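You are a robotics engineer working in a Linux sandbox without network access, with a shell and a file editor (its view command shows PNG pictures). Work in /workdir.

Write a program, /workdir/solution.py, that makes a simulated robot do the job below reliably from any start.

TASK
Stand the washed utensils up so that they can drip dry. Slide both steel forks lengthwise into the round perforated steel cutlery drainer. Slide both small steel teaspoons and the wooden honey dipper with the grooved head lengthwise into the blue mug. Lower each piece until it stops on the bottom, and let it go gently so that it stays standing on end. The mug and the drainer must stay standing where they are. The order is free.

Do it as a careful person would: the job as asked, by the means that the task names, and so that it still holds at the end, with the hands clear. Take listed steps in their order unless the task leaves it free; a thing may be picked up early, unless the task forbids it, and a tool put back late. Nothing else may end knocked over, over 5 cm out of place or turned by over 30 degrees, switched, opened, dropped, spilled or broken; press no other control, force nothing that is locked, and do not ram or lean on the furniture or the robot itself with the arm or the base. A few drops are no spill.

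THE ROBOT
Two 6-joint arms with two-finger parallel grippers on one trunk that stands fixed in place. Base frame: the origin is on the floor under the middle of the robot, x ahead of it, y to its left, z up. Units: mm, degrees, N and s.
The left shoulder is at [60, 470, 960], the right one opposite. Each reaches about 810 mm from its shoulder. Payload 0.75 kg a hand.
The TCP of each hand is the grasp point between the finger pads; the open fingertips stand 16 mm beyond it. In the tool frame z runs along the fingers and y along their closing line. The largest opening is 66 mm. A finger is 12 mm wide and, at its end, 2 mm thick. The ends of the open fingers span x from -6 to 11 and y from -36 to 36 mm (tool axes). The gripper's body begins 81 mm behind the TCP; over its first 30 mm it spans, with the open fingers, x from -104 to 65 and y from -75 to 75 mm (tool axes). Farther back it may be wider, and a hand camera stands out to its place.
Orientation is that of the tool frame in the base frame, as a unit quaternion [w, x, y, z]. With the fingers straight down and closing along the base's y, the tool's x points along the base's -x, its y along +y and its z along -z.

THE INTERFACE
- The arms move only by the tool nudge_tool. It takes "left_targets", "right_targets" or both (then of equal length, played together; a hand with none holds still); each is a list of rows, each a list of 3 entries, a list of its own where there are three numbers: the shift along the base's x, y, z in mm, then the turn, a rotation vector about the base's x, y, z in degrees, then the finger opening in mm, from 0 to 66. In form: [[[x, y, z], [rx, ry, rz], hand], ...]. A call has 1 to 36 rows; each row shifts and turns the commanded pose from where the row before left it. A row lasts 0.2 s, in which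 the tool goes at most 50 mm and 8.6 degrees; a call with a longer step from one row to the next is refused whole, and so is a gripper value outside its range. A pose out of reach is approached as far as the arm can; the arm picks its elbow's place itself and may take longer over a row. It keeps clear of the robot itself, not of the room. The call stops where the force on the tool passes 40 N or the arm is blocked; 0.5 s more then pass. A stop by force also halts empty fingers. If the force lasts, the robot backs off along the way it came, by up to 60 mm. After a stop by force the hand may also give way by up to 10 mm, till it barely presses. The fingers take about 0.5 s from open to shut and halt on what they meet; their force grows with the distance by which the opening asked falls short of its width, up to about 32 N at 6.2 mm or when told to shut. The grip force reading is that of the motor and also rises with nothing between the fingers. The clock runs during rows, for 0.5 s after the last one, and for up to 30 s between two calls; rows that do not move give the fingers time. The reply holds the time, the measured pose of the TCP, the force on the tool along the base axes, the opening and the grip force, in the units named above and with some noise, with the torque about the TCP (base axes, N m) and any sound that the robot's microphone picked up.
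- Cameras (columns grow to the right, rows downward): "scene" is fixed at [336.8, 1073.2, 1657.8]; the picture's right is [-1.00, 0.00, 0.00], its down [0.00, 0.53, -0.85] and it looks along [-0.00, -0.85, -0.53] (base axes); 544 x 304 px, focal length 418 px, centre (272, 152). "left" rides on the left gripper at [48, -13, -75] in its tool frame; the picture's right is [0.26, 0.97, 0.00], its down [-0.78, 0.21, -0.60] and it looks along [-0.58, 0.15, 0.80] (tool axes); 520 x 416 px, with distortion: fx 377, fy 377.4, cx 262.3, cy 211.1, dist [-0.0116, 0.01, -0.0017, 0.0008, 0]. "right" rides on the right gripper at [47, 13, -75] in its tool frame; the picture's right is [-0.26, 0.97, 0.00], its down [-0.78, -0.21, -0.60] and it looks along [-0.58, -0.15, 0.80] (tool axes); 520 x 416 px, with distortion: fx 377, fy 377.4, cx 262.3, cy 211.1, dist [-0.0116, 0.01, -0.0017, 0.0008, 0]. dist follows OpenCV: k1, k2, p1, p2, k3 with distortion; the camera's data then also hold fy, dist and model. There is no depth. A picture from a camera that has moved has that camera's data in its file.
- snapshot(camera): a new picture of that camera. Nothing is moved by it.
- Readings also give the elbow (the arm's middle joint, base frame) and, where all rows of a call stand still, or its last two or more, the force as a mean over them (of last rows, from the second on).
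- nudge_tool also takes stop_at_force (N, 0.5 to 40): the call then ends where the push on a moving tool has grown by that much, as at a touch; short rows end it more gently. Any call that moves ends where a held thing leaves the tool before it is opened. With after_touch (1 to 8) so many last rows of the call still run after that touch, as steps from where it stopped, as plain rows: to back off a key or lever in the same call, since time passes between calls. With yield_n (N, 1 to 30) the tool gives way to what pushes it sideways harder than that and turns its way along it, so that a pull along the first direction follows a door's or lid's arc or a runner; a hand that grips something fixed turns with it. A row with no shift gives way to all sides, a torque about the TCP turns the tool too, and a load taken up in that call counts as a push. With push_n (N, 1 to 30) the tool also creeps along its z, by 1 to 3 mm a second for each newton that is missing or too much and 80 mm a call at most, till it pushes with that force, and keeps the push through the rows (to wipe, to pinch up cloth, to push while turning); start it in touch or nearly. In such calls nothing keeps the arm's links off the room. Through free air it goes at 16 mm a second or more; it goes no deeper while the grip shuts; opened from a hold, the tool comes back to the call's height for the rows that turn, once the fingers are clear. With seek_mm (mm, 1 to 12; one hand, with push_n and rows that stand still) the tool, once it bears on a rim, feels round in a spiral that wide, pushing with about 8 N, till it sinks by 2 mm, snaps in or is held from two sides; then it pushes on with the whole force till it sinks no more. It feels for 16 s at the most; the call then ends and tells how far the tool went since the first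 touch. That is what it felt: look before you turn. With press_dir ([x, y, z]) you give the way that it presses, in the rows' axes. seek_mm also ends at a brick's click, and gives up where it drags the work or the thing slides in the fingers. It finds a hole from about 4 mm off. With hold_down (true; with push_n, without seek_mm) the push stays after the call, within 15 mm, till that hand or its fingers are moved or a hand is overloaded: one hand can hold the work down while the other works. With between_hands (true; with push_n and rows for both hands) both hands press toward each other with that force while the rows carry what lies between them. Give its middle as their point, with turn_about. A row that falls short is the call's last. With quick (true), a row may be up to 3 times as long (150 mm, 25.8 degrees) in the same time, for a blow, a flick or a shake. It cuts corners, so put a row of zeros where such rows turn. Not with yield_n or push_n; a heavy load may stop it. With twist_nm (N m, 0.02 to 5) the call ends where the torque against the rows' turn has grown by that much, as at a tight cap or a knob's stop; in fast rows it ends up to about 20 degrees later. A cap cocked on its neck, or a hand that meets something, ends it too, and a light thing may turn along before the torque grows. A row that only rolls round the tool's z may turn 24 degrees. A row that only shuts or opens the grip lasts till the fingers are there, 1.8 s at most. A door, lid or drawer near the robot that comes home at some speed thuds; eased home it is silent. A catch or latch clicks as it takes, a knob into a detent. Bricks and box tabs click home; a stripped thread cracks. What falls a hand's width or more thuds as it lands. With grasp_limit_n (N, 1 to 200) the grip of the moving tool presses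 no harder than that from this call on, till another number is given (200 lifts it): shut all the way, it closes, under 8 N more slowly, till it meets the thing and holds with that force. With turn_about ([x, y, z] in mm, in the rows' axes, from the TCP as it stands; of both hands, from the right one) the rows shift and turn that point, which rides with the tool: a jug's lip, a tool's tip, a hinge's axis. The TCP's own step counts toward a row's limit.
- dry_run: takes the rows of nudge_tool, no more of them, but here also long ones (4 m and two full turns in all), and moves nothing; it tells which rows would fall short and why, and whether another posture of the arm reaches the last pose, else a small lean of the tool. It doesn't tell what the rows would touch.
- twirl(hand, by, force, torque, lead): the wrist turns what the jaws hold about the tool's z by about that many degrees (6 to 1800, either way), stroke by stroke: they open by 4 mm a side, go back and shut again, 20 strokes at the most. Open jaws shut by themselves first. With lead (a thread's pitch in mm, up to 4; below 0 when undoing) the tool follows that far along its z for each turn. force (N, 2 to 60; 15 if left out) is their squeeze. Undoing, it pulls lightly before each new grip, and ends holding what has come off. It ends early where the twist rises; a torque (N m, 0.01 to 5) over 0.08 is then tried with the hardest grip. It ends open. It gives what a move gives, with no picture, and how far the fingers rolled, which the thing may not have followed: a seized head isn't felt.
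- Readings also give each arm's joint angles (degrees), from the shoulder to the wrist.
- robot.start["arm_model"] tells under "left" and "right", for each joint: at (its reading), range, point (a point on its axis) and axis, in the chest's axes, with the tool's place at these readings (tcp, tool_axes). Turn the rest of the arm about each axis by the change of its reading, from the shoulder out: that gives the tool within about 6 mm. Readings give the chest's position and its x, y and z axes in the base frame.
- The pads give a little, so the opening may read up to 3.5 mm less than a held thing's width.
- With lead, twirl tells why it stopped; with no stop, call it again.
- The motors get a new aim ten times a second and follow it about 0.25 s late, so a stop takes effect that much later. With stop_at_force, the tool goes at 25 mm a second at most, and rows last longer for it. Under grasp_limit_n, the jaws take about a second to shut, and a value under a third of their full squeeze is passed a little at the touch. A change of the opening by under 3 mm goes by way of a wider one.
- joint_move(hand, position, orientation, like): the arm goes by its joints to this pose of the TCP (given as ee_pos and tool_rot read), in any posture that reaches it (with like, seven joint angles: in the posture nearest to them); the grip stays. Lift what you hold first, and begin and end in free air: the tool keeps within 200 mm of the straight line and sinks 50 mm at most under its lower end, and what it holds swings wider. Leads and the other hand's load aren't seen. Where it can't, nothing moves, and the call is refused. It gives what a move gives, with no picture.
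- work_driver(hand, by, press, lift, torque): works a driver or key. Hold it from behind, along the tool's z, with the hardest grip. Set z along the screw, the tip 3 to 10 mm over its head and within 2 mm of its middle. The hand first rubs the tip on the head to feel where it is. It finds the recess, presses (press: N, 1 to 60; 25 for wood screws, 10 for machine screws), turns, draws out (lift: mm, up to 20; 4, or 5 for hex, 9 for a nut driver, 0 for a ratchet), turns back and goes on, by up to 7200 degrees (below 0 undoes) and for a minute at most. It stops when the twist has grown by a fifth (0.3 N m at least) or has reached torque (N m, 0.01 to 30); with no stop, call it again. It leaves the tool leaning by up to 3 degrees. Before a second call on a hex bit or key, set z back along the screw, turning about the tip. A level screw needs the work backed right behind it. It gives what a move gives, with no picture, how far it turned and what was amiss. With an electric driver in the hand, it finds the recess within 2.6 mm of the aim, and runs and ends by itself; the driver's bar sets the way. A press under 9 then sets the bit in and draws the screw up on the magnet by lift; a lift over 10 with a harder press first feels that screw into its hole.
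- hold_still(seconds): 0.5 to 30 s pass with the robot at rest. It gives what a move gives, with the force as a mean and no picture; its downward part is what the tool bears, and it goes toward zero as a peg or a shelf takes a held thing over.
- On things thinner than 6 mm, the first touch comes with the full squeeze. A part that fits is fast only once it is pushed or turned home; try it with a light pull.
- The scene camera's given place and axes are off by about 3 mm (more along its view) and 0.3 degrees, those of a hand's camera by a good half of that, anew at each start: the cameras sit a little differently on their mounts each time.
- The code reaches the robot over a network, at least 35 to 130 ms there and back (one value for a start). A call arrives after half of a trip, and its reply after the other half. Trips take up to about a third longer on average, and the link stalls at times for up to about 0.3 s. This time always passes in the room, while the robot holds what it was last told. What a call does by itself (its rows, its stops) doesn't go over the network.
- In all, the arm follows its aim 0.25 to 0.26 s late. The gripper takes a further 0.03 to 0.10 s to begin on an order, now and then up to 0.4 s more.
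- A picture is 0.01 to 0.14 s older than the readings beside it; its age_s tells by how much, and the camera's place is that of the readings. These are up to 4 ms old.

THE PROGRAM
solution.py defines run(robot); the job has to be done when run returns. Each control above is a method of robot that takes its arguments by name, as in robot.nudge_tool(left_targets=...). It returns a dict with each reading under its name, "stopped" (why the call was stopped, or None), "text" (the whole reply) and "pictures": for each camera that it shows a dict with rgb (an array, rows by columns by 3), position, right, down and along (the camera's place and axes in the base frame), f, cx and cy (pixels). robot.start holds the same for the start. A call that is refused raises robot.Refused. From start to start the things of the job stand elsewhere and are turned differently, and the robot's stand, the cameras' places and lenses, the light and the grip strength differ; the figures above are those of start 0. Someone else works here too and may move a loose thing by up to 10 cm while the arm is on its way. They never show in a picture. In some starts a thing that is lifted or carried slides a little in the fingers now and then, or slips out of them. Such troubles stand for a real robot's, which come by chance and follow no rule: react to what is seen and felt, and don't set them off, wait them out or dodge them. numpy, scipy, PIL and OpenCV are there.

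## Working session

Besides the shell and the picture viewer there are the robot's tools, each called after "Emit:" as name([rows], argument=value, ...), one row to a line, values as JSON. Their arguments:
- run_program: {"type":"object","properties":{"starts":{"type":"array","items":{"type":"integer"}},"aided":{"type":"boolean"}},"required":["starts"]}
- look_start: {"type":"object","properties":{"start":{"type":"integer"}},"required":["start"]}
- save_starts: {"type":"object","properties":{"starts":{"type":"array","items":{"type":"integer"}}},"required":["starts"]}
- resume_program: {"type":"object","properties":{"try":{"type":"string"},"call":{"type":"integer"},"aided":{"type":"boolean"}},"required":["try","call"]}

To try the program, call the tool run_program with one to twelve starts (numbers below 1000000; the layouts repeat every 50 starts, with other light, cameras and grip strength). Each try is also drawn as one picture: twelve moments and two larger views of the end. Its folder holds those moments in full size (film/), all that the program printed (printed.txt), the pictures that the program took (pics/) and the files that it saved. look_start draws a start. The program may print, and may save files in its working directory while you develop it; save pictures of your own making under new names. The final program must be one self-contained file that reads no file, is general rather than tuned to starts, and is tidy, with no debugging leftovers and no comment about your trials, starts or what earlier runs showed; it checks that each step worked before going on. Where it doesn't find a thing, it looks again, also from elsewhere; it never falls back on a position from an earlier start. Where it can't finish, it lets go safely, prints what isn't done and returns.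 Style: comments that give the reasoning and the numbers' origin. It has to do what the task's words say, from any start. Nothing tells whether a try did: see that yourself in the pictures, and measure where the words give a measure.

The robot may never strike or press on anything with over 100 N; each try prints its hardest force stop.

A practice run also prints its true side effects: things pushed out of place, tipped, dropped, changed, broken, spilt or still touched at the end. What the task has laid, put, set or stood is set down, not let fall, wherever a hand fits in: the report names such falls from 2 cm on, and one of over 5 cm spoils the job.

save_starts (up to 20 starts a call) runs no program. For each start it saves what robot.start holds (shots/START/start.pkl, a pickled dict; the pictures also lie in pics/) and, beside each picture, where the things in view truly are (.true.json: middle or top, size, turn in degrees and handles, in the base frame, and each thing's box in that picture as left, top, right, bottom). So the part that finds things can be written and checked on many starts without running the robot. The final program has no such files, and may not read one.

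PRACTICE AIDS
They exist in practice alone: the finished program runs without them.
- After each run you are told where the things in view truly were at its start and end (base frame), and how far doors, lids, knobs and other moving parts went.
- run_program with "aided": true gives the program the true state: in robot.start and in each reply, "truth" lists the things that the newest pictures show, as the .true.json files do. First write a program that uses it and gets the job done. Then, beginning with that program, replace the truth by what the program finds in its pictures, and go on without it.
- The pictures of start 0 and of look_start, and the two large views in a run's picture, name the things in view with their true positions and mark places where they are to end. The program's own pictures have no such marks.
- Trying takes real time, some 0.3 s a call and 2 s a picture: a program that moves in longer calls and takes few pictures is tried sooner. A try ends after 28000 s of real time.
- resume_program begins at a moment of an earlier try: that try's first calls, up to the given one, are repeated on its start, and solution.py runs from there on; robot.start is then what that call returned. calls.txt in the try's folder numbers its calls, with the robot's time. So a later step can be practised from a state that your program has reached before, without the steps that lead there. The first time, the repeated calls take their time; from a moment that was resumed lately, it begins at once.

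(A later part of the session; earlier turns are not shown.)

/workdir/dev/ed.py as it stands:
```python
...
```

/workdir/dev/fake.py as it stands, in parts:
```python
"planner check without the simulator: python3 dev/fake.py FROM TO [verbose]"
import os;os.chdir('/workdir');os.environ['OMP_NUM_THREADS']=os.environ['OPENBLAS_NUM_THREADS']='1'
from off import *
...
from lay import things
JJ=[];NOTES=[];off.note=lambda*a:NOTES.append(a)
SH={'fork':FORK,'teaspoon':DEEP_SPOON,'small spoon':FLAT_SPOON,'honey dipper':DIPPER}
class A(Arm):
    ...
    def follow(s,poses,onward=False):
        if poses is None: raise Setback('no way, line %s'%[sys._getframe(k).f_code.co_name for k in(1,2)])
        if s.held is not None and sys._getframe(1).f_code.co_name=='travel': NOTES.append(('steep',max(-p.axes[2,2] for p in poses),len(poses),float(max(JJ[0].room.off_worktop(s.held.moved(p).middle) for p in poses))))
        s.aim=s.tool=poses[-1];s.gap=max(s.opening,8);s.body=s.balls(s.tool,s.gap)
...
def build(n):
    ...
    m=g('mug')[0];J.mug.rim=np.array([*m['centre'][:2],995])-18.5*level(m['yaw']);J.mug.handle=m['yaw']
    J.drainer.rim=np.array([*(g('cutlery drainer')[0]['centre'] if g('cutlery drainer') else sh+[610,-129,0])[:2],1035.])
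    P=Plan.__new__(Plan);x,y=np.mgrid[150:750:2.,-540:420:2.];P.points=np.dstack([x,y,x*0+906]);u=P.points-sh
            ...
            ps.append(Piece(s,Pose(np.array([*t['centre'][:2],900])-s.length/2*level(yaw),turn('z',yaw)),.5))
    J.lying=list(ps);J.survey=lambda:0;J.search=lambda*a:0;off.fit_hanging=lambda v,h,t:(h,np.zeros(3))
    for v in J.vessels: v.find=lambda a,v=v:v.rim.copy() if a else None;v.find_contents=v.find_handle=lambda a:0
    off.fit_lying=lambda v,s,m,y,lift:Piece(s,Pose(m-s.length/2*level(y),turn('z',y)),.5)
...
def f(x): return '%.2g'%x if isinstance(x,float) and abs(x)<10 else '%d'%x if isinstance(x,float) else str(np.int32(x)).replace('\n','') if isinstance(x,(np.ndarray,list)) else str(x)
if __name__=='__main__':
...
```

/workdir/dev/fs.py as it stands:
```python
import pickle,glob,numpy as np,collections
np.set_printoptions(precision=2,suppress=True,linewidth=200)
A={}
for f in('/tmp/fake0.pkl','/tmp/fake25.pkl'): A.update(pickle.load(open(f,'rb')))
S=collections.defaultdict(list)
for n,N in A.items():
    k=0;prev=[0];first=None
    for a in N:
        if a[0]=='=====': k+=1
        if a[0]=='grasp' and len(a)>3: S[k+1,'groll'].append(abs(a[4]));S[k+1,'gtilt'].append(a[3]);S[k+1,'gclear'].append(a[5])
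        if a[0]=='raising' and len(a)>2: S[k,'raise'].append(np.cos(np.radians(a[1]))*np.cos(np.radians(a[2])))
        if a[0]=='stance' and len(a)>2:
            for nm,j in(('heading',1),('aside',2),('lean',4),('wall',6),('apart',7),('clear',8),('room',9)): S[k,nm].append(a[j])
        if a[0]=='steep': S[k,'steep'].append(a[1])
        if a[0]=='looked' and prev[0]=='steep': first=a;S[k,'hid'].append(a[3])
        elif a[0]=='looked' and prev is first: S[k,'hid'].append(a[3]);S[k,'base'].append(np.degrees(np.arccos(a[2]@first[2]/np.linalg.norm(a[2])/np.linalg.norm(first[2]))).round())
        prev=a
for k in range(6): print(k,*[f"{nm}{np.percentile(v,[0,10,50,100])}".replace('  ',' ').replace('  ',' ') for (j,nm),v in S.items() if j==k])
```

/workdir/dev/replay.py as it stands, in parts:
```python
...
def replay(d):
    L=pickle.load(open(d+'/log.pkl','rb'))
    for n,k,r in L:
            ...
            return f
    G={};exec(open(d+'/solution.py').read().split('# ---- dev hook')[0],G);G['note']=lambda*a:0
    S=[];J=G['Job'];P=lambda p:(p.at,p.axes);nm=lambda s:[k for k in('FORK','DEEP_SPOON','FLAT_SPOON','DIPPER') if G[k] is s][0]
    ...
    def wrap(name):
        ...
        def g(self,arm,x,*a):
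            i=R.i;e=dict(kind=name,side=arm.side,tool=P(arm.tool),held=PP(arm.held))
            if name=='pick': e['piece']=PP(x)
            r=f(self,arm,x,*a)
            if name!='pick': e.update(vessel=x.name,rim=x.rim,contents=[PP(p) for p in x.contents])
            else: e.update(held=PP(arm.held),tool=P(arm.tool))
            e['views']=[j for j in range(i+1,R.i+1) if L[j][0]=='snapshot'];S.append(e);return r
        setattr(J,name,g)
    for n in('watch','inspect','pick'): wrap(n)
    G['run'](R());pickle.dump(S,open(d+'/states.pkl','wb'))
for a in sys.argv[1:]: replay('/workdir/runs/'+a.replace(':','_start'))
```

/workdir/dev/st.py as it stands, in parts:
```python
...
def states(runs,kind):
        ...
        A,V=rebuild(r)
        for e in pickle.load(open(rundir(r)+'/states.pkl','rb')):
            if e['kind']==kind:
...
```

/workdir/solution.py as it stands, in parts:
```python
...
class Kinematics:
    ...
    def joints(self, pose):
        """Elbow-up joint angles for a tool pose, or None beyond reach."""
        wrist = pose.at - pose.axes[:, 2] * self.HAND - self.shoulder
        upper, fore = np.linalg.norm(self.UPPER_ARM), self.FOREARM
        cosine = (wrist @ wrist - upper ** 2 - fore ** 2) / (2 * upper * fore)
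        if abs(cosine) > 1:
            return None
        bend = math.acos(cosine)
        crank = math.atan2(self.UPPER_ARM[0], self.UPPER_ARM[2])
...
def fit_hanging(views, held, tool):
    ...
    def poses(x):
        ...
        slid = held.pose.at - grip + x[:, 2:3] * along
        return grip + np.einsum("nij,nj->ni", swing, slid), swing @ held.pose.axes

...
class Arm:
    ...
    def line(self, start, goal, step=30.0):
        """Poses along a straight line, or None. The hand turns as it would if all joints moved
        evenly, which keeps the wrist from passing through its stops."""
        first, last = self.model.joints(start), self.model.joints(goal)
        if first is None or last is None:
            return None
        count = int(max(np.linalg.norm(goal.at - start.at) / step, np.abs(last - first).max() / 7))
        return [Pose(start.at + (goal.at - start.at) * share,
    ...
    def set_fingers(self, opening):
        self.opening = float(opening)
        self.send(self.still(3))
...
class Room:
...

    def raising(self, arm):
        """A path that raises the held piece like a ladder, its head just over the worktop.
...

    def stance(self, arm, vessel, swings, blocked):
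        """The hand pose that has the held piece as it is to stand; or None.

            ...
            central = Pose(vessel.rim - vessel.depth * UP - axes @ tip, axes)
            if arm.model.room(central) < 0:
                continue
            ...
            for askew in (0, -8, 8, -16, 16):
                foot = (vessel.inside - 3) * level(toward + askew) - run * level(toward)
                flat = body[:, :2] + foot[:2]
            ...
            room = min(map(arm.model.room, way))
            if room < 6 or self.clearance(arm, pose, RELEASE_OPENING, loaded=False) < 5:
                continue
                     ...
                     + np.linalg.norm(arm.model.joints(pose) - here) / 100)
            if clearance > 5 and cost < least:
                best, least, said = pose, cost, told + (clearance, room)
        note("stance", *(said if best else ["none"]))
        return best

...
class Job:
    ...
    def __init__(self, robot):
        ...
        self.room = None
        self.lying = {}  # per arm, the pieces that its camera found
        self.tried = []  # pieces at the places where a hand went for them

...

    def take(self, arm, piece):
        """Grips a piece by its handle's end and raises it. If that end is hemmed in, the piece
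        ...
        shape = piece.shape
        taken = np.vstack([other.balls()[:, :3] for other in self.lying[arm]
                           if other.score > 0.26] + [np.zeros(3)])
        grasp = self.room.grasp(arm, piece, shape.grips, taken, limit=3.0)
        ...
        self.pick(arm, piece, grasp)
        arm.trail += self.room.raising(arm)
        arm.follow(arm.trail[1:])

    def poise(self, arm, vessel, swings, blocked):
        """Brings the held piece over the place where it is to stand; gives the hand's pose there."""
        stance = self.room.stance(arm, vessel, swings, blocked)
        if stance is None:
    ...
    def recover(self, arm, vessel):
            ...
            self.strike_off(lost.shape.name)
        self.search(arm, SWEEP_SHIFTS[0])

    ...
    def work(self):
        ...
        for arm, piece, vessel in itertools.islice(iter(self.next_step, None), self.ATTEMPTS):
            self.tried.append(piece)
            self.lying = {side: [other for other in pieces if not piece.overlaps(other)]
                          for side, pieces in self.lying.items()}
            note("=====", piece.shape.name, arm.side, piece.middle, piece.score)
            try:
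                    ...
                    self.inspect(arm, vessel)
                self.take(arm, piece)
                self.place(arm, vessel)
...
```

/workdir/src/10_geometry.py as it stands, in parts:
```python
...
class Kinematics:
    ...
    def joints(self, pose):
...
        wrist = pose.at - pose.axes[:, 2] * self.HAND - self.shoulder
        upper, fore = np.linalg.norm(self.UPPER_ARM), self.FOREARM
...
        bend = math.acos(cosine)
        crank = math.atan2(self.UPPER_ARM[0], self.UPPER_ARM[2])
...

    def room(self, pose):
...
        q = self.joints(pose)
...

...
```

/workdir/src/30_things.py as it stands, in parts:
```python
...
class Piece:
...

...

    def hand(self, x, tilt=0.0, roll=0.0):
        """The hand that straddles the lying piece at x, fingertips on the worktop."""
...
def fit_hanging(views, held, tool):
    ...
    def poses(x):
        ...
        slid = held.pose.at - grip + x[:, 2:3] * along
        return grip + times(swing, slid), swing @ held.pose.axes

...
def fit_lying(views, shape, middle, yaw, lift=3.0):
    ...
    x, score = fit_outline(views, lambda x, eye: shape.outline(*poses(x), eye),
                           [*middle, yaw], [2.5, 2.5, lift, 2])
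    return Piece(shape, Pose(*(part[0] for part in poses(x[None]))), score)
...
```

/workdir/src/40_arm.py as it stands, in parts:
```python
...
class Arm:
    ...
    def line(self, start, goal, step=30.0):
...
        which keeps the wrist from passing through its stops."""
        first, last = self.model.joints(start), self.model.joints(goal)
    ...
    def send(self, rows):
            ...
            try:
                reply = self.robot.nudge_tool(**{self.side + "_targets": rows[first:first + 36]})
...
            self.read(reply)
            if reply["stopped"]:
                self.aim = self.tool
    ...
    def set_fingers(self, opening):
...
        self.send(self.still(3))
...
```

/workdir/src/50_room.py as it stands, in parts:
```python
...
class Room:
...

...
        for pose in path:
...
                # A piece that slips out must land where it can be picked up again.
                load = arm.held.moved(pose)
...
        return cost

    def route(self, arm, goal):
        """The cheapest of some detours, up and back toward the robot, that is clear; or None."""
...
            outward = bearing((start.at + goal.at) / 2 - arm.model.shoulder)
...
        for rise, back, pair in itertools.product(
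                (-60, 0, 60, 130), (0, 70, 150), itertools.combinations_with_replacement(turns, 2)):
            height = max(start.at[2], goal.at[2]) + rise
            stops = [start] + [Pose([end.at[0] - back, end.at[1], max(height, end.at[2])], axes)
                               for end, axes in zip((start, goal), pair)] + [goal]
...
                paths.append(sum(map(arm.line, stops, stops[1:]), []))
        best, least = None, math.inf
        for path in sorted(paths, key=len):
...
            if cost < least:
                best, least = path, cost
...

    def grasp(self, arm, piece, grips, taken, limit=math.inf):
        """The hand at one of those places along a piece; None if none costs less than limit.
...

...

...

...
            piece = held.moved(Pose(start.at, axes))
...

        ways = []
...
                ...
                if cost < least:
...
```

View /workdir/v/a.png

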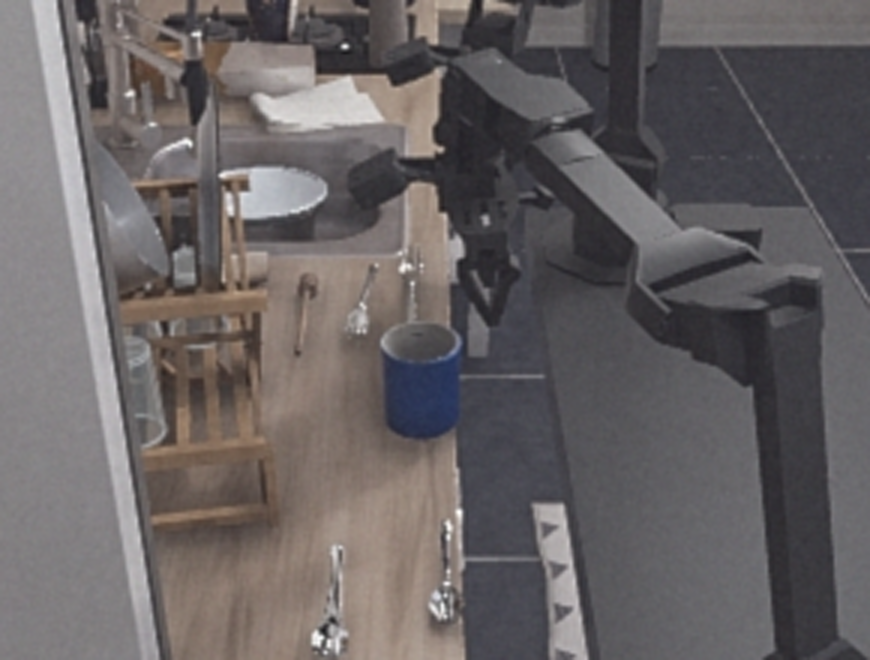

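```bash
cd /workdir && python3 - <<'EOF'
def sub(f,*pairs):
    s=open(f).read()
    for a,b in pairs:
        assert s.count(a)==1,(f,a,s.count(a))
        s=s.replace(a,b)
    open(f,'w').write(s)
def between(f,a,b,new):
    s=open(f).read();i=s.index(a);j=s.index(b,i) if b else len(s);open(f,'w').write(s[:i]+new+s[j:])
open('dev/ed.py','w').write('''def sub(f,*pairs):
    s=open(f).read()
    for a,b in pairs:
        assert s.count(a)==1,(f,a,s.count(a))
        s=s.replace(a,b)
    open(f,'w').write(s)
def between(f,a,b,new):
    s=open(f).read();i=s.index(a);j=s.index(b,i) if b else len(s);open(f,'w').write(s[:i]+new+s[j:])
''')
sub('src/10_geometry.py',
('''"""Elbow-up joint angles for a tool pose, or None beyond reach."""''','''"""Elbow-up joint angles for a tool pose; beyond reach, those of the stretched arm."""'''),
('''        cosine = (wrist @ wrist - upper ** 2 - fore ** 2) / (2 * upper * fore)
        if abs(cosine) > 1:
            return None
''','''        cosine = min(1.0, max(-1.0, (wrist @ wrist - upper ** 2 - fore ** 2) / (2 * upper * fore)))
'''))
between('src/10_geometry.py','    def room(self, pose):',None,'''    def room(self, pose):
        """Degrees left to the nearest joint limit, straight wrist or stretched elbow. At 30
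        degrees the elbow has only 8 mm of reach to spare, and the arm's sag can use that up."""
        q = self.joints(pose)
        return min((q - self.low).min(), (self.high - q).min(), q[2] - 30.0, q[4] - 12.0)

    def flank(self, pose):
        """To which side of the arm the fingers point, as 1 or -1. With a piece upright, the
        wrist's stops keep the hand from getting to the other side."""
        return math.copysign(1, self.joints(pose)[3])

''')
sub('src/40_arm.py',
('''"""Poses along a straight line, or None. The hand turns as it would if all joints moved
        evenly, which keeps the wrist from passing through its stops."""''','''"""Poses along a straight line. The hand turns as it would if all joints moved evenly,
        which keeps the wrist from passing through its stops."""'''),
('''        if first is None or last is None:
            return None
''',''),
('''            reply = self.robot.nudge_tool(**{self.side + "_targets": rows[first:first + 36]})
''','''            try:
                reply = self.robot.nudge_tool(**{self.side + "_targets": rows[first:first + 36]})
            except self.robot.Refused as refusal:
                raise Setback(f"a move of the {self.side} arm was refused: {refusal}") from None
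'''),
('self.opening = float(opening)','self.opening = min(float(opening), self.WIDE)'))
between('src/50_room.py','    def route(self, arm, goal):','    def grasp(self','''    def toll(self, arm, path, limit, floor=12.0):
        """What a path costs in length and risk; infinite if it is barred or costs over limit.
        It may come as near to things as its ends are. A load stays `floor` mm over the worktop."""
        opening, ends = arm.gap if arm.held else arm.opening, (arm.tool, path[-1])
        room = min(4.0, *(arm.model.room(end) - 1 for end in ends))
        if any(arm.model.room(pose) < room for pose in path) or np.abs(np.diff(
                [arm.model.joints(pose) for pose in [arm.tool] + path], axis=0)).max() > 25:
            return math.inf
        need, cost = min(12.0, *(self.clearance(arm, end, opening) - 3 for end in ends)), len(path)
        for pose in path:
            clearance = self.clearance(arm, pose, opening)
            cost += (max(0, 30 - clearance) / 10) ** 2
            if arm.held:
                # A piece that slips out must land where it can be picked up again.
                load = arm.held.moved(pose)
                cost += np.clip(self.off_worktop(load.middle) + 80, 0, 160) / 20
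                cost += math.inf if load.spine[:, 2].min() < COUNTER + floor else 0
            if clearance < need or cost >= limit:
                return math.inf
        return cost

    def route(self, arm, goal):
        """The cheapest of some detours, up and back toward the robot, that is clear; or None."""
        start = arm.tool
        paths = [arm.line(start, goal)]
        turns = [start.axes, paths[0][len(paths[0]) // 2].axes, goal.axes]
        if not arm.held:  # pointing away from the shoulder, the hand can change its flank
            outward = bearing((start.at + goal.at) / 2 - arm.model.shoulder)
            turns.insert(2, hand_axes(outward + 180, -57))
        for rise, back, pair in itertools.product(
                (-60, 0, 60, 130), (0, 70, 150), itertools.combinations_with_replacement(turns, 2)):
            height = max(start.at[2], goal.at[2]) + rise
            stops = [start] + [Pose([end.at[0] - back, end.at[1], max(height, end.at[2])], axes)
                               for end, axes in zip((start, goal), pair)] + [goal]
            if min(map(arm.model.room, stops[1:3])) > min(3, arm.model.room(start) - 1):
                paths.append(sum(map(arm.line, stops, stops[1:]), []))
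        best, least = None, math.inf
        for path in sorted(paths, key=len):
            cost = self.toll(arm, path, least) if len(path) < least else math.inf
            if cost < least:
                best, least = path, cost
        return best

''')
between('src/50_room.py','    def raising(self, arm):','    def hidden(self','''    def raising(self, arm, flank, taken):
        """A path that stands the held piece up like a ladder, its head just over the worktop and
        off the other pieces, and turns it until the hand is on that flank; then its cost.

        A piece picked off the worktop is pinched by the last 3 mm of the fingers. Held level, its
        weight can swing it down or draw it out of them; held upright, it can only slide along."""
        start, held, lying = arm.tool, arm.held, arm.held.moved(arm.tool)
        along, floor = level(bearing(lying.pose.axes[:, 0])), lying.lowest()

        def pose(share, yaw, roll, delay, drag):
            rise = share ** delay
            axes = (turn("z", share * yaw) @ from_rotvec(rise * 88 * np.cross(UP, along))
                    @ from_rotvec(rise * roll * along) @ start.axes)
            piece = held.moved(Pose(start.at, axes))
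            shift = lying.spine[-1] + share * drag - piece.spine[-1]
            shift[2] = floor + 2 + 38 * rise ** 5 - piece.lowest()  # 40 mm clears the other pieces
            return Pose(start.at + shift, axes)

        ways = []
        for drag in [share * (lying.spine[0] - lying.spine[-1]) + [inward, 0, 0]
                     for share in (0, 0.5, 1) for inward in (0, -50, 50, 90)]:
            track = lying.spine[-1] + np.outer(np.linspace(0, 0.9, 12), drag)
            risk = (2 * max(0, 22 - cdist(track, taken).min()) + np.linalg.norm(drag) / 20
                    + max(0, self.off_worktop(track[-1]) + 90) / 2)
            for yaw, roll in itertools.product(range(-260, 261, 20), (0, -40, 40)):
                end = pose(1, yaw, roll, 1, drag)
                if (arm.model.flank(end) == flank and arm.model.room(end) > 10
                        and self.clearance(arm, end, arm.gap) > 15):
                    ways += [(risk + abs(roll) / 10, 14 + abs(yaw) // 10, (yaw, roll, delay, drag))
                             for delay in (1, 2)]
        best, least = None, math.inf
        for risk, count, way in sorted(ways, key=lambda entry: entry[0] + entry[1]):
            if risk + count < least and arm.model.room(pose(0.5, *way)) > 4:
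                path = [pose(share, *way) for share in np.linspace(0, 1, count + 1)[1:]]
                cost = risk + self.toll(arm, path, least - risk, -math.inf)
                if cost < least:
                    best, least, told = path, cost, way
        note("raising", flank, *(told + (least,) if best else ["none"]))
        return best, least

''')
sub('src/30_things.py',('''    def hand(self, x, tilt''','''    def lowest(self):
        return (self.balls() @ [0, 0, 1, -1]).min()

    def hand(self, x, tilt'''),
('grip + np.einsum("nij,nj->ni", swing, slid)','grip + times(swing, slid)'))
sub('src/50_room.py',
('def stance(self, arm, vessel, swings, blocked):\n        """The hand pose that has the held piece as it is to stand; or None.','def stance(self, arm, vessel, flank, swings=False, blocked=()):\n        """The hand pose on that flank that has the held piece as it is to stand, and its cost.'),
('if arm.model.room(central) < 0:','if arm.model.room(central) < 0 or arm.model.flank(central) != flank:'),
('(vessel.inside - 3) * level','(vessel.inside - 4) * level'),
('self.clearance(arm, pose, RELEASE_OPENING, loaded=False) < 5:','self.clearance(arm, pose, RELEASE_OPENING, loaded=False) < 1:'),
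('if clearance > 5 and cost < least:','if clearance > 1 and cost < least:'),
('(max(0, 14 - clearance) / 5) ** 2','(max(0, 14 - clearance) / 5) ** 2.5'),
('''        note("stance", *(said if best else ["none"]))
        return best''','''        note("stance", flank, *(said + (least,) if best else ["none"]))
        return best, least'''))
f='src/60_job.py'
between(f,'    def survey(self):','    def views_of(self','''    def survey(self):
        """Calibrates both arms, and finds the vessels, the rack and the pieces."""
        views = []
        self.left.move(Pose([250, 350, 1150], hand_axes(0)))  # out of the right hand's way
        for shift in SWEEP_SHIFTS:
            for arm in self.arms:
                views += self.sweep(arm, shift)
                arm.move(listed(PARKED[arm.side]))
                arm.wood = wood_warmth([view for view in views if view.arm is arm])
            agreeing = Calibration(self.arms, views).solve()
            note("calibration", agreeing, self.right.errors, self.left.errors)
            # The rack hides the drainer from the left camera.
            rims = (self.drainer.find([view for view in views if view.arm is self.right]),
                    self.mug.find(views))
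            if agreeing > 500 and all(rim is not None for rim in rims):  # of some 3000 patches
                break
        else:
            raise Setback("the worktop, the mug and the drainer were not all made out")
        self.drainer.rim, self.mug.rim = rims
        self.mug.find_handle(views)
        plan = Plan(views, self.vessels)
        self.room, self.lying = Room(self.arms, self.vessels, plan), plan.pieces()
        note("found", [(piece.shape.name, round(piece.score, 2), piece.middle) for piece in self.lying])

    def search(self, shift):
        views = []
        for arm in self.arms:
            self.park(self.other(arm))
            views += self.sweep(arm, shift)
        self.lying = Plan(views, self.vessels).pieces() if views else []
        note("found", [(piece.shape.name, round(piece.score, 2), piece.middle) for piece in self.lying])

''')
sub(f,('self.lying = {}  # per arm, the pieces that its camera found','self.lying = []  # what looked like a piece when the worktop was last searched'),
('self.tried = []  # pieces at the places where a hand went for them','self.tried = []  # each arm that went for a piece, with the piece as it lay'),
('def take(self, arm, piece):','def take(self, arm, piece, vessel):'),
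('for other in self.lying[arm]\n','for other in self.lying\n'),
('''        arm.trail += self.room.raising(arm)
        arm.follow(arm.trail[1:])
''','''        ways = []
        for flank in (-1, 1):
            cost = 20 * self.room.stance(arm, vessel, flank)[1]
            path, toll = self.room.raising(arm, flank, taken) if cost < math.inf else (None, 0)
            ways.append((cost + toll, path))
        path = min(ways, key=lambda way: way[0])[1]
        arm.follow(path)
        arm.trail += path
'''),
('stance = self.room.stance(arm, vessel, swings, blocked)','stance, _ = self.room.stance(arm, vessel, arm.model.flank(arm.tool), swings, blocked)'),
('self.search(arm, SWEEP_SHIFTS[0])','self.search(SWEEP_SHIFTS[0])'),
('''            for arm in self.arms:
                self.search(arm, shift)
            for name in {piece.shape.name for arm in self.arms for piece in self.lying[arm]
                         if piece.score > 0.33}:''','''            self.search(shift)
            for name in {piece.shape.name for piece in self.lying if piece.score > 0.33}:'''),
('''            self.tried.append(piece)
            self.lying = {side: [other for other in pieces if not piece.overlaps(other)]
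                          for side, pieces in self.lying.items()}
''','''            self.tried.append((arm, piece))
            self.lying.remove(piece)
'''),
('self.take(arm, piece)','self.take(arm, piece, vessel)'))
between(f,'        choices = []\n','        return min(choices','''        choices = []
        for (order, (name, vessel)), piece, arm in itertools.product(
                enumerate(self.missing()), self.lying, self.arms):
            tries = [by for by, other in self.tried if piece.overlaps(other)]
            reach = np.linalg.norm(piece.middle - arm.model.shoulder)
            # With its fingers down a hand gets about 600 mm out; the left can't pass the rack.
            if (piece.shape.name == name and piece.score > 0.24 and len(tries) < 3 and reach < 620
                    and (arm is self.right or vessel is self.mug)):
                cost = 10 * len(tries) + 0.2 * tries.count(arm) + order - piece.score + reach / 1000
                choices.append((cost, (arm, piece, vessel)))
''')
sub('dev/fake.py',("J.lying={a:list(ps) for a in J.arms};J.lying[J.left]=J.lying[J.right];","J.lying=list(ps);"),
("NOTES.append(('steep',max(-p.axes[2,2] for p in poses),len(poses)))","NOTES.append(('steep',max(-p.axes[2,2] for p in poses),len(poses),float(max(JJ[0].room.off_worktop(s.held.moved(p).middle) for p in poses))))"),
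("    return J\n","    JJ[:]=[J];return J\n"),("NOTES=[];","JJ=[];NOTES=[];"),
("or 'none' in map(str,a) and a[0]!='grasp'",""))
EOF
python3 dev/fake.py 0 1 v | grep -v looked
```

```text
0 ===== fork right [ 345 -230  907] 0.5
0 grasp fork 20 0 0 29 0
0 stance -1 12 180 0 15 [-14  -3   0] 35 507 24 27 2.2
0 raising -1 200 -40 2 [ 90 195 -18] 167
0 stance 1 84 180 0 15 [ -1 -15   0] 35 489 24 16 1.6
0 raising 1 -40 0 1 [ 0 97 -9] 50
0 stance 1 48 180 0 15 [-10 -11   0] 35 498 24 21 0.78
0 steep -0.0092 9 -86
0 stance 1 60 180 0 15 [ -7 -13   0] 35 495 24 38 0.42
0 steep -0.35 3 -154
0 ===== fork right [ 402 -209  907] 0.5
0 grasp fork 20 0 0 86 0
0 stance -1 12 150 -8 15 [-10  10   0] 27 6.2 20 28 2.7
0 raising -1 40 -40 2 [0 0 0] 22
0 stance 1 60 120 -8 15 [-12   7   0] 20 9.3 14 30 3.2
0 raising 1 -120 40 1 [ 38 -96  -9] 44
0 stance -1 12 150 -8 15 [-10  10   0] 27 6.2 20 28 2
0 steep -0.031 7 -156
0 stance -1 12 150 -8 15 [-10  10   0] 27 6.2 20 28 1.7
0 steep -0.31 1 -206
0 ===== teaspoon left [312 252 907] 0.5
0 grasp teaspoon 14 0 0 63 0
0 stance -1 -24 0 0 12 [14 -6  0] 8.3 460 13 35 2.2
0 raising -1 -200 40 2 [  90 -140   -7] 142
0 stance 1 -108 0 0 15 [ -3 -10   0] 11 491 15 46 1.2
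0 raising 1 0 0 1 [  90 -140   -7] 35
0 stance 1 -108 0 0 12 [ -4 -14   0] 8.3 493 13 46 0.42
0 steep 0.17 15 40
0 stance 1 -108 0 0 15 [ -3 -10   0] 11 491 15 46 0.38
0 steep 0.21 1 -32
0 ===== teaspoon left [409 284 902] 0.5
0 grasp teaspoon 20 0 0 17 0.6
0 stance -1 12 30 0 15 [6 5 0] 9 9.4 10 36 3.5
0 raising -1 -220 40 2 [90  0  0] 54
0 stance 1 -96 30 8 19 [2 4 0] 14 6.5 10 41 4.8
0 raising 1 0 0 1 [0 0 0] 15
0 stance 1 -96 30 8 19 [2 4 0] 14 6.5 10 41 4.5
0 steep 0.32 19 18
0 stance 1 -96 30 8 19 [2 4 0] 14 6.5 10 41 4.2
0 steep 0.26 1 -52
0 ===== honey dipper right [ 469 -178  908] 0.5
0 grasp honey dipper 22 0 8 17 0.25
0 stance -1 36 60 0 12 [-1 11  0] 7 -0.14 21 38 6.7
0 raising -1 220 -40 2 [ 0 79 -4] 53
0 stance 1 84 120 -8 12 [-12   0   0] 6.4 -6 3 18 22
0 raising 1 0 0 1 [-50  79  -4] 19
0 stance -1 36 60 0 12 [-1 11  0] 7 -0.14 21 38 4.8
0 steep 0.03 15 -38
0 stance -1 36 60 0 12 [-1 11  0] 7 -0.14 21 38 4.8
0 steep 0.02 1 -38
time 30.37746238708496
```

```bash
cd /workdir && python3 - <<'EOF'
import sys;sys.path.insert(0,'dev')
from ed import *
sub('src/50_room.py',
('held, here, stances = arm.held, arm.model.joints(arm.tool), []','held, here, stances = arm.held, arm.tool.axes, []'),
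('''            cost += ((max(0, 14 - clearance) / 5) ** 2.5 + (max(0, 20 - room) / 12) ** 2
                     + np.linalg.norm(arm.model.joints(pose) - here) / 100)
''','''            cost += ((max(0, 14 - clearance) / 5) ** 2.5 + (max(0, 20 - room) / 12) ** 2
                     + (np.linalg.norm(to_rotvec(pose.axes @ here.T)) / 100) ** 0.5)
'''),
('(0, 70, 150), itertools','(0, -50, 50, 130), itertools'),
('up and back toward the robot, that','upward and along x, that'),
('np.clip(self.off_worktop(load.middle) + 80, 0, 160) / 20','np.clip(self.off_worktop(load.middle) + 90, 0, 120) / 8'))
open('dev/fs.py','w').write('''import pickle,glob,numpy as np,collections
np.set_printoptions(precision=1,suppress=True,linewidth=200)
A={}
for f in('/tmp/fake0.pkl','/tmp/fake25.pkl'): A.update(pickle.load(open(f,'rb')))
S=collections.defaultdict(list)
for n,N in A.items():
    P=[]
    for a in N:
        if a[0]=='=====': P.append([])
        P[-1].append(a)
    for k,Q in enumerate(P):
        st=[a for a in Q if a[0]=='stance' and len(a)>3]
        if not st or k>4 or any(a[0]=='SETBACK' for a in Q): continue
        a=st[-1]
        for nm,j in(('lean',5),('wall',7),('apart',8),('clear',9),('room',10),('cost',11)): S[k,nm].append(a[j])
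        S[k,'gx'].append([b for b in Q if b[0]=='grasp'][-1][2])
        b=[b for b in Q if b[0]=='raising' and b[1]==a[1]][0];S[k,'yaw'].append(abs(b[2]));S[k,'rcost'].append(b[6])
        S[k,'steep'].append(10*max(abs(b[1]) for b in Q if b[0]=='steep'));S[k,'off'].append(max(b[3] for b in Q if b[0]=='steep'))
        i=[b[0] for b in Q].index('steep');W=[b for b in Q[i+1:i+3] if b[0]=='looked'];S[k,'nw'].append(len(W));S[k,'hid']+=[100*b[3] for b in W]
for k in range(5): print(k,*[f"{nm}{np.int32(np.rint(np.percentile(v,[0,10,50,90,100]))).tolist()}".replace(' ','') for (j,nm),v in S.items() if j==k])
''')
EOF
(python3 dev/fake.py 0 25 > /tmp/a & python3 dev/fake.py 25 50 > /tmp/b; wait); grep -h SETBACK /tmp/a /tmp/b | head -40; grep -c spot /tmp/a /tmp/b; python3 dev/fs.py
```

```text
Still running in the background as job /tmp/bash_jobs.1000/eb95990f41a8 (pid 5552).
```

```bash
cat /tmp/bash_jobs.1000/eb95990f41a8/stdout /tmp/bash_jobs.1000/eb95990f41a8/stderr
```

```text
/tmp/a:18
/tmp/b:16
0 lean[12,15,15,15,15] wall[29,35,35,35,35] apart[486,492,498,508,510] clear[12,22,24,24,24] room[19,22,33,38,43] cost[0,0,0,0,1] gx[20,20,20,21,38] yaw[0,20,40,80,120] rcost[21,40,56,73,112] steep[3,3,3,3,3] off[-150,-134,-111,-102,-86] nw[2,2,2,2,2] hid[0,0,8,17,17]
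1 lean[9,15,15,19,19] wall[18,20,27,30,35] apart[5,5,6,9,10] clear[7,12,20,21,24] room[13,18,28,35,46] cost[1,1,2,2,4] gx[20,20,20,30,38] yaw[0,0,0,40,60] rcost[19,20,24,32,83] steep[1,2,3,4,4] off[-160,-150,-126,-104,-56] nw[2,2,2,2,2] hid[0,0,8,8,17]
2 lean[12,12,15,19,23] wall[6,8,14,15,16] apart[450,460,484,489,497] clear[8,9,12,13,15] room[10,14,22,30,39] cost[0,0,0,4,5] gx[14,14,14,20,20] yaw[0,0,20,42,80] rcost[15,23,46,66,89] steep[1,2,2,4,4] off[-114,-96,-54,-4,12] nw[2,2,2,2,2] hid[0,0,0,0,0]
3 lean[9,15,15,19,23] wall[0,6,8,13,16] apart[-2,1,4,8,11] clear[1,8,11,15,16] room[6,12,23,43,51] cost[1,2,3,10,22] gx[14,14,20,20,26] yaw[0,0,0,22,160] rcost[15,15,25,47,91] steep[0,1,2,3,4] off[-124,-94,-43,-6,32] nw[2,2,2,2,2] hid[0,0,0,0,8]
4 lean[9,12,12,12,15] wall[3,6,7,7,11] apart[-6,-3,4,8,9] clear[1,7,14,20,21] room[9,17,28,45,52] cost[0,0,2,10,19] gx[22,22,22,22,42] yaw[0,0,0,260,260] rcost[19,19,19,67,200] steep[0,0,1,1,2] off[-126,-105,-56,-30,-18] nw[2,2,2,2,2] hid[0,0,0,0,8]
```

```bash
cd /workdir; cat > dev/fw.py <<'EOF'
from fake import *
A={}
for fn in('/tmp/fake0.pkl','/tmp/fake25.pkl'): A.update(pickle.load(open(fn,'rb')))
for n,N in A.items():
    P=[]
    for a in N:
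        if a[0]=='=====': P.append([])
        P[-1].append(a)
    for k,Q in enumerate(P):
        st=[a for a in Q if a[0]=='stance']
        if st and (len(st[-1])<4 or st[-1][11]>float(sys.argv[1])):
            T=[t for t in things(n) if 'centre' in t];m=[t for t in T if t['name']=='mug'][0];sh=[t for t in T if t['name']=='small spoon'][0]['centre'][0]-409
            print(n,k,Q[0][2][0],'mug',*map(f,m['centre'][:2]),f(m['yaw']),'sh',f(sh),'gx',[b for b in Q if b[0]=='grasp'][-1][2],'|',*map(f,st[-1][1:]),'| first',f(st[0][-1]),f(st[1][-1]))
EOF
cd dev; python3 fw.py 7
```

```text
6 3 l mug 347 -127 83 sh -50 gx 20 | 1 -96 300 -16 19 [0 9 0] 12 1.1 8.8 25 9.1 | first 5.5 10
6 4 r mug 347 -127 83 sh -50 gx 42 | 1 96 300 -16 12 [13  0  0] 5.9 -5.2 6.1 52 16 | first 17 17
12 3 l mug 349 -50 104 sh 0 gx 14 | 1 -96 300 -16 19 [-1  8  0] 11 1.5 12 27 7.3 | first 9.7 8.2
12 4 r mug 349 -50 104 sh 0 gx 22 | 1 132 90 16 12 [ -2 -13   0] 5.7 -2.9 17 22 10 | first 10 11
15 4 r mug 425 -51 168 sh 50 gx 22 | 1 108 270 0 9 [15  5  0] 3.1 -2.5 10 18 13 | first 10 14
25 4 r mug 322 -113 33 sh -50 gx 22 | 1 120 240 0 12 [11  0  0] 6.6 -4.4 12 41 10 | first 8.2 11
26 3 l mug 354 -79 132 sh 0 gx 20 | 1 -72 30 0 12 [ 9 -8  0] 6 -1.8 8.6 6.6 10 | first 6.3 11
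30 4 r mug 409 -98 -52 sh 50 gx 42 | 1 132 300 -16 12 [11  7  0] 5.9 7.5 1.1 23 13 | first 5.3 14
32 3 l mug 311 50 -2 sh -50 gx 26 | 1 -84 60 8 19 [0 4 0] 13 7.5 3.6 25 9.7 | first 11 10
32 4 r mug 311 50 -2 sh -50 gx 22 | -1 36 60 0 12 [-1 11  0] 7 -2.6 21 40 7.3 | first 8.2 11
33 3 l mug 326 -25 90 sh -50 gx 26 | 1 -84 60 8 19 [0 4 0] 13 -2.4 1.4 12 20 | first 15 21
33 4 r mug 326 -25 90 sh -50 gx 22 | -1 24 90 -8 12 [ 0 12  0] 6.6 -2.1 17 46 7.2 | first 8.3 10
35 3 l mug 384 -150 114 sh 0 gx 20 | 1 -72 60 8 9 [16  0  0] 0.44 5.3 4.9 6.4 22 | first 20 23
36 4 r mug 329 25 177 sh -50 gx 22 | 1 72 240 8 12 [10 -5  0] 6.4 -2 11 8.5 8.2 | first 15 9.2
39 3 l mug 284 -101 89 sh -50 gx 14 | -1 -12 90 8 15 [-2 10  0] 4.1 2.3 10 30 8.2 | first 9.3 8.4
39 4 r mug 284 -101 89 sh -50 gx 22 | 1 120 90 16 12 [ -4 -12   0] 5.7 -2.9 20 24 10 | first 8.8 11
46 3 l mug 392 -96 88 sh 0 gx 20 | 1 -96 300 -16 19 [0 9 0] 12 -1.8 6.3 31 14 | first 5.9 14
47 3 l mug 381 -34 124 sh 0 gx 20 | 1 -96 330 -16 23 [-1 12  0] 12 0.48 7.8 31 10 | first 9.9 11
47 4 r mug 381 -34 124 sh 0 gx 22 | 1 96 330 8 12 [ 0 12  0] 6.9 -5.6 3 45 19 | first 12 20
```

```bash
cd /workdir && cat > dev/d1.py <<'EOF'
"detection with merged views vs truth: d1.py RUN.."
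import os;os.environ['OMP_NUM_THREADS']=os.environ['OPENBLAS_NUM_THREADS']='1'
from rp import *
import off;off.note=lambda*a:0
cv2.setNumThreads(1)
SH={'fork':FORK,'teaspoon':DEEP_SPOON,'small spoon':FLAT_SPOON,'honey dipper':DIPPER};NM={id(v):k[0] for k,v in SH.items()}
for r in sys.argv[1:]:
    A,V=rebuild(r);V=list(V.values())[:18];T=truth(V)
    d,m=Vessel('d',57,135,132,[]),Vessel('m',38,95,90,[]);d.rim=d.find(V[:9]);m.rim=m.find(V);o=[]
    for p in Plan(V,[d,m]).pieces():
        e,k=min((np.linalg.norm(p.middle[:2]-t['centre'][:2]),k) for k in SH for t in T[k])
        o.append('%s%.2f'%(NM[id(p.shape)],p.score)+(' z%d'%round(p.pose.at[2]-900) if e<15 and SH[k] is p.shape else ' JUNK%s'%np.int32([*p.middle[:2],p.pose.at[2]-900]).tolist()))
    print(r,' | '.join(o),flush=True)
EOF
cd dev && (python3 d1.py 015:5 015:6 016:6 015:7 012:0 012:1 > /tmp/a 2>&1 & python3 d1.py 015:10 016:12 016:14 016:16 012:2 012:3 > /tmp/b 2>&1; wait; cat /tmp/a /tmp/b)
```

```text
015:5 f0.49 z-2 | t0.54 z1 | h0.48 z1 | f0.44 z-1 | s0.47 z1
015:6 s0.52 z0 | f0.45 z0 | h0.48 z0 | t0.48 z0 | f0.42 z-2 | f0.22 JUNK[305, -447, -5]
016:6 s0.54 z0 | f0.45 z0 | h0.48 z0 | t0.49 z1 | f0.42 z-2 | s0.26 JUNK[362, -326, -12] | f0.21 JUNK[305, -447, -5]
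015:7 f0.53 z0 | t0.55 z0 | h0.52 z1 | s0.48 z0 | f0.44 z-1
012:0 f0.52 z-2 | h0.52 z1 | f0.46 z-1 | s0.46 z0 | t0.44 z0
012:1 f0.51 z0 | f0.46 z-1 | h0.48 z0 | t0.49 z1 | s0.48 z-1 | f0.20 JUNK[351, -403, -4]
015:10 s0.55 z0 | h0.50 z2 | f0.43 z0 | t0.45 z0 | f0.39 z-1
016:12 f0.49 z0 | h0.48 z1 | s0.49 z-1 | f0.44 z0 | t0.38 z-1
016:14 f0.50 z-2 | t0.53 z1 | h0.48 z1 | s0.47 z0 | f0.36 z0
016:16 f0.50 z-1 | h0.50 z1 | s0.48 z-1 | f0.41 z-1 | t0.37 z-1
012:2 f0.50 z-1 | t0.51 z0 | h0.48 z1 | f0.43 z0 | s0.46 z-1 | f0.22 JUNK[397, -359, -9]
012:3 f0.51 z-1 | h0.50 z1 | f0.41 z-1 | s0.45 z0 | t0.44 z0
```

```bash
cd /workdir && python3 - <<'EOF'
import sys;sys.path.insert(0,'dev')
from ed import *
sub('src/30_things.py',('''                           [*middle, yaw], [2.5, 2.5, lift, 2])''','''                           [*middle, yaw], [2.5, 2.5, lift, 2],
                           lambda x: 0.02 * np.maximum(0, COUNTER - 2 - x[:, 2]))'''))
sub('dev/replay.py',("    G['run'](R());pickle","    try: G['run'](R())\n    except Exception as e: print('end',R.i,repr(e)[:50])\n    pickle"),
("if name=='pick': e['piece']=PP(x)","if name=='pick': e['piece']=PP(x)\n            e['call']=i"),("G['note']=lambda*a:0","G['note']=G['print']=lambda*a:0"))
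EOF
cat > dev/w3.py <<'EOF'
"watcher fits against truth"
import os;os.environ['OMP_NUM_THREADS']=os.environ['OPENBLAS_NUM_THREADS']='1'
from st import *
off.note=lambda*a:0;cv2.setNumThreads(1)
H={id(FORK):('fork',11),id(DEEP_SPOON):('teaspoon',7),id(FLAT_SPOON):('small spoon',2),id(DIPPER):('honey dipper',9)}
for r in sys.argv[1:]:
    A,V=rebuild(r);L=pickle.load(open(rundir(r)+'/log.pkl','rb'));rims={}
    def tool(h,i):
        while L[i][0]=='snapshot': i-=1
        a=A[h];a.read(L[i][2]);return a.model.pose(a.model.joints(a.reading)+a.errors[:6])
    for e in pickle.load(open(rundir(r)+'/states.pkl','rb')):
        if e['kind']=='pick': continue
        v=ves(e);W=[V[i] for i in e['views']];v.rim=rims.get(e['vessel'],v.rim)
        if e['kind']=='inspect': rims[e['vessel']]=v.find(W);continue
        if len(W)!=4: continue
        h=e['side'];start=tool(h,e['call']);held=PC(e['held']);ch=[]
        for a,b in(W[:2],W[2:]): ch+=[a.against(b,start@tool(h,a.i).inverse()),b.against(a,start@tool(h,b.i).inverse())]
        rim=v.find(W);o=rim-v.rim;p,aside=fit_hanging(ch,held,start.shifted(o))
        nm,z=H[id(held.shape)];U=W[0].truth+W[3].truth;t=min([t for t in U if t['name']==nm],key=lambda t:-t['centre'][2])
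        m=[t for t in U if 'centre' in t and t['name']==('mug' if v.name=='mug' else 'cutlery drainer')][0]
        tr=np.r_[m['centre'][:2],995]-18.5*level(m['yaw']) if v.name=='mug' else np.r_[m['centre'][:2],1035]
        c=[held.shape.length/2,0,z];true=t['centre']-tr
        print(r,e['call'],nm[:5],'%.2f'%p.score,'off',o,'aside',aside[:2],'tip',start.axes@(p.spine[-1]-held.spine[-1])+aside,'| blind err',start.out(held.pose.out(c))-v.rim-true,'seen err',start.out(p.pose.out(c))+aside-v.rim-true,flush=True)
EOF
cd dev; ( (python3 replay.py 016:6; python3 w3.py 016:6) >/tmp/a 2>&1 & (python3 replay.py 016:12 016:14 016:16; python3 w3.py 016:12 016:14 016:16) >/tmp/b 2>&1; wait; cat /tmp/a /tmp/b | sed 's/  */ /g; s/\[ /[/g; s/ \]/]/g')
```

```text
016:6 59 fork 0.40 off [0.9 2.1 4.8] aside [-0.8 -0.4] tip [1.3 5.6 -0.3] | blind err [6. -0.3 -12.7] seen err [6.3 2.3 -13.8]
016:6 110 fork 0.40 off [1.3 1.8 3.6] aside [1.1 1.7] tip [4. 7.5 1.] | blind err [-0.6 -5.3 -6.5] seen err [1.7 -1.2 -6.4]
016:6 173 teasp 0.39 off [0. -2.9 -0.3] aside [1.3 1.5] tip [-2.2 3.8 4.1] | blind err [4. -6.9 -25.2] seen err [4. -4.6 -21.7]
016:6 191 teasp 0.30 off [-1.4 -1.7 -0.8] aside [0.5 -2.] tip [0.5 -1.7 -1.4] | blind err [2.1 -6.7 -14.1] seen err [2.6 -8.3 -15.4]
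016:6 245 small 0.35 off [0.8 -3.8 -2.1] aside [-1.6 1.] tip [-2.4 2.6 4.2] | blind err [-3.3 -7.4 -22.6] seen err [-5.1 -4.8 -18.4]
016:6 316 small 0.35 off [2.1 -5.2 -3.3] aside [-2. 4.5] tip [-13.7 13.5 8.6] | blind err [7.8 -18.7 -47.7] seen err [1.1 -10.8 -41.6]
016:6 374 honey 0.49 off [0.7 2.7 -4.] aside [1.4 0.8] tip [-0.6 1.2 7.3] | blind err [-1.3 -2.8 -8.2] seen err [-1.1 -1. -1.]
016:6 441 honey 0.49 off [0.6 3.8 -2.7] aside [0. -0.8] tip [-2.1 -0.6 6.5] | blind err [2.6 2.1 -8.] seen err [1.7 2.2 -1.7]
016:6 509 honey 0.48 off [0.9 3.4 -4.8] aside [-0.6 -1.5] tip [-0.7 0.8 9.7] | blind err [0.5 -1.4 -8.3] seen err [-0.7 -0.8 1.4]
016:6 577 honey 0.51 off [1.1 3.2 -5.2] aside [-0.7 -1.2] tip [-1.5 1. 10.4] | blind err [-0.2 -0.2 -11.1] seen err [-1.7 0.8 -0.8]
end 280 IndexError('list index out of range')
end 353 TypeError("unsupported operand type(s) for +: 'Non
016:12 99 fork 0.39 off [-0.8 -0.1 4.8] aside [0.4 -2.8] tip [-0.9 -13. 3.3] | blind err [6. 2.6 -7.5] seen err [5.8 -5.6 -3.1]
016:12 163 small 0.30 off [0.3 2. -1.8] aside [0.2 -0.9] tip [16.3 -6.6 -12.8] | blind err [-8.7 -3.4 -22.] seen err [-2.8 -6.1 -32.]
016:12 173 small 0.31 off [0.6 1.2 -1.2] aside [1.9 1.1] tip [-2.2 8.4 -15.9] | blind err [-1.1 -0.9 -11.3] seen err [0.5 5.9 -27.2]
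016:14 60 fork 0.37 off [0. 3.2 3.1] aside [1.6 -0.2] tip [3. 10.4 0.9] | blind err [8.7 -1.8 -9.4] seen err [11. 3.2 -10.1]
016:14 161 teasp 0.40 off [-0.4 -3.3 1.] aside [-0.3 -5.3] tip [-0.3 -5.2 1.5] | blind err [5.4 1.6 -8.3] seen err [5.1 -3.8 -6.8]
016:14 215 small 0.24 off [-0.6 -4.4 3.] aside [0.2 0.3] tip [14.5 0.5 -5.4] | blind err [-8.3 -3.7 -5.7] seen err [-2.8 -3.3 -9.2]
016:16 60 fork 0.30 off [-0.6 -0.2 2.1] aside [-1.5 2.4] tip [-2.3 2.3 -2.5] | blind err [4.5 1.6 -5.1] seen err [3. 3.9 -7.4]
016:16 112 fork 0.30 off [0.9 0.2 1.4] aside [0.2 -2.] tip [9.3 -0.5 -5.7] | blind err [2.5 4.9 -1.8] seen err [7.1 4.4 -7.5]
016:16 173 small 0.28 off [-0.8 0. 1.2] aside [1.9 -0.7] tip [1.7 -2.6 3.4] | blind err [2.4 -0.4 -13.1] seen err [4.1 -2.6 -9.5]
016:16 224 teasp 0.41 off [0. -1.3 -1.2] aside [3.5 2.8] tip [-0.1 3.4 3.2] | blind err [0.4 -0.2 -4.8] seen err [2.6 2.8 -2.2]
016:16 314 honey 0.37 off [2.6 3.2 1.] aside [-3.1 -1.1] tip [3.9 2.4 1.7] | blind err [-3.3 1.2 -10.7] seen err [-3.6 1.9 -8.6]
```

```bash
cd /workdir/dev && python3 - <<'EOF'
from ed import *
sub('w3.py',("t=min([t for t in U if t['name']==nm]","t=min([t for t in W[0].truth if t['name']==nm]"),("'off',o,","'tilt',t['tilt'],*[round(np.degrees(np.arccos((start.axes@q.pose.axes)[2,2 if nm[0] in 'ft' else 0]))) for q in(held,p)],"))
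EOF
( python3 w3.py 016:6 >/tmp/a 2>&1 & python3 w3.py 016:12 016:14 016:16 >/tmp/b 2>&1; wait; cat /tmp/a /tmp/b | sed 's/  */ /g; s/\[ /[/g; s/ \]/]/g')
```

```text
016:6 59 fork 0.40 tilt 112 110 112 aside [-0.8 -0.4] tip [1.3 5.6 -0.3] | blind err [-2. -2.3 0.3] seen err [-1.7 0.3 -0.8]
016:6 110 fork 0.40 tilt 109 107 109 aside [1.1 1.7] tip [4. 7.5 1.] | blind err [-0.6 -5.3 -6.5] seen err [1.7 -1.2 -6.4]
016:6 173 teasp 0.39 tilt 80 80 78 aside [1.3 1.5] tip [-2.2 3.8 4.1] | blind err [1. -0.9 -7.2] seen err [1. 1.4 -3.7]
016:6 191 teasp 0.30 tilt 77 76 76 aside [0.5 -2.] tip [0.5 -1.7 -1.4] | blind err [0.1 -0.7 -2.1] seen err [0.6 -2.3 -3.4]
016:6 245 small 0.35 tilt 161 161 161 aside [-1.6 1.] tip [-2.4 2.6 4.2] | blind err [0.7 -1.4 -4.6] seen err [-1.1 1.2 -0.4]
016:6 316 small 0.35 tilt 164 170 163 aside [-2. 4.5] tip [-13.7 13.5 8.6] | blind err [5.8 -6.7 -7.7] seen err [-0.9 1.2 -1.6]
016:6 374 honey 0.49 tilt 166 168 168 aside [1.4 0.8] tip [-0.6 1.2 7.3] | blind err [-1.3 -2.8 -8.2] seen err [-1.1 -1. -1.]
016:6 441 honey 0.49 tilt 166 168 168 aside [0. -0.8] tip [-2.1 -0.6 6.5] | blind err [0.6 -0.9 -6.] seen err [-0.3 -0.8 0.3]
016:6 509 honey 0.48 tilt 166 168 168 aside [-0.6 -1.5] tip [-0.7 0.8 9.7] | blind err [0.5 -1.4 -8.3] seen err [-0.7 -0.8 1.4]
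016:6 577 honey 0.51 tilt 165 167 167 aside [-0.7 -1.2] tip [-1.5 1. 10.4] | blind err [-0.2 -1.2 -9.1] seen err [-1.7 -0.2 1.2]
016:12 99 fork 0.39 tilt 107 110 107 aside [0.4 -2.8] tip [-0.9 -13. 3.3] | blind err [-2. 5.6 -5.5] seen err [-2.2 -2.6 -1.1]
016:12 163 small 0.30 tilt 169 163 172 aside [0.2 -0.9] tip [16.3 -6.6 -12.8] | blind err [-8.7 2.6 -2.] seen err [-2.8 -0.1 -12.]
016:12 173 small 0.31 tilt 161 161 161 aside [1.9 1.1] tip [-2.2 8.4 -15.9] | blind err [-0.1 0.1 -7.3] seen err [1.5 6.9 -23.2]
016:14 60 fork 0.37 tilt 113 110 113 aside [1.6 -0.2] tip [3. 10.4 0.9] | blind err [-2.3 -3.8 -2.4] seen err [-0. 1.2 -3.1]
016:14 161 teasp 0.40 tilt 80 78 77 aside [-0.3 -5.3] tip [-0.3 -5.2 1.5] | blind err [0.4 5.6 -4.3] seen err [0.1 0.2 -2.8]
016:14 215 small 0.24 tilt 171 166 173 aside [0.2 0.3] tip [14.5 0.5 -5.4] | blind err [-6.3 -0.7 3.3] seen err [-0.8 -0.3 -0.2]
016:16 60 fork 0.30 tilt 108 109 108 aside [-1.5 2.4] tip [-2.3 2.3 -2.5] | blind err [2.5 -0.4 0.9] seen err [1. 1.9 -1.4]
016:16 112 fork 0.30 tilt 96 93 96 aside [0.2 -2.] tip [9.3 -0.5 -5.7] | blind err [-2.5 -1.1 0.2] seen err [2.1 -1.6 -5.5]
016:16 173 small 0.28 tilt 162 162 162 aside [1.9 -0.7] tip [1.7 -2.6 3.4] | blind err [-0.6 1.6 -1.1] seen err [1.1 -0.6 2.5]
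016:16 224 teasp 0.41 tilt 78 78 76 aside [3.5 2.8] tip [-0.1 3.4 3.2] | blind err [0.4 -0.2 -4.8] seen err [2.6 2.8 -2.2]
016:16 314 honey 0.37 tilt 166 166 167 aside [-3.1 -1.1] tip [3.9 2.4 1.7] | blind err [-2.3 -0.8 -2.7] seen err [-2.6 -0.1 -0.6]
```

```bash
cd /workdir/dev; python3 - <<'EOF'
from ed import *
s=open('w3.py').read()
if 'IM=[]' not in s:
    s=s.replace("for r in sys.argv[1:]:","IM=[]\nfor r in sys.argv[1:]:")+'''        for w in ch[::2]:
            im=bgr(w);q=p.moved(start.shifted(o+aside));IM.append(crop(w,im,q.middle,130,230));drawp(w,im,q);IM.append(crop(w,im,q.middle,130,230))
sheet(IM,'/workdir/v/a.png',8,1.5)
'''
    open('w3.py','w').write(s)
EOF
python3 w3.py 016:12 | cut -c1-60
```

```text
016:12 99 fork 0.39 tilt 107 110 107 aside [ 0.4 -2.8] tip [
016:12 163 small 0.30 tilt 169 163 172 aside [ 0.2 -0.9] tip
016:12 173 small 0.31 tilt 161 161 161 aside [1.9 1.1] tip [
```

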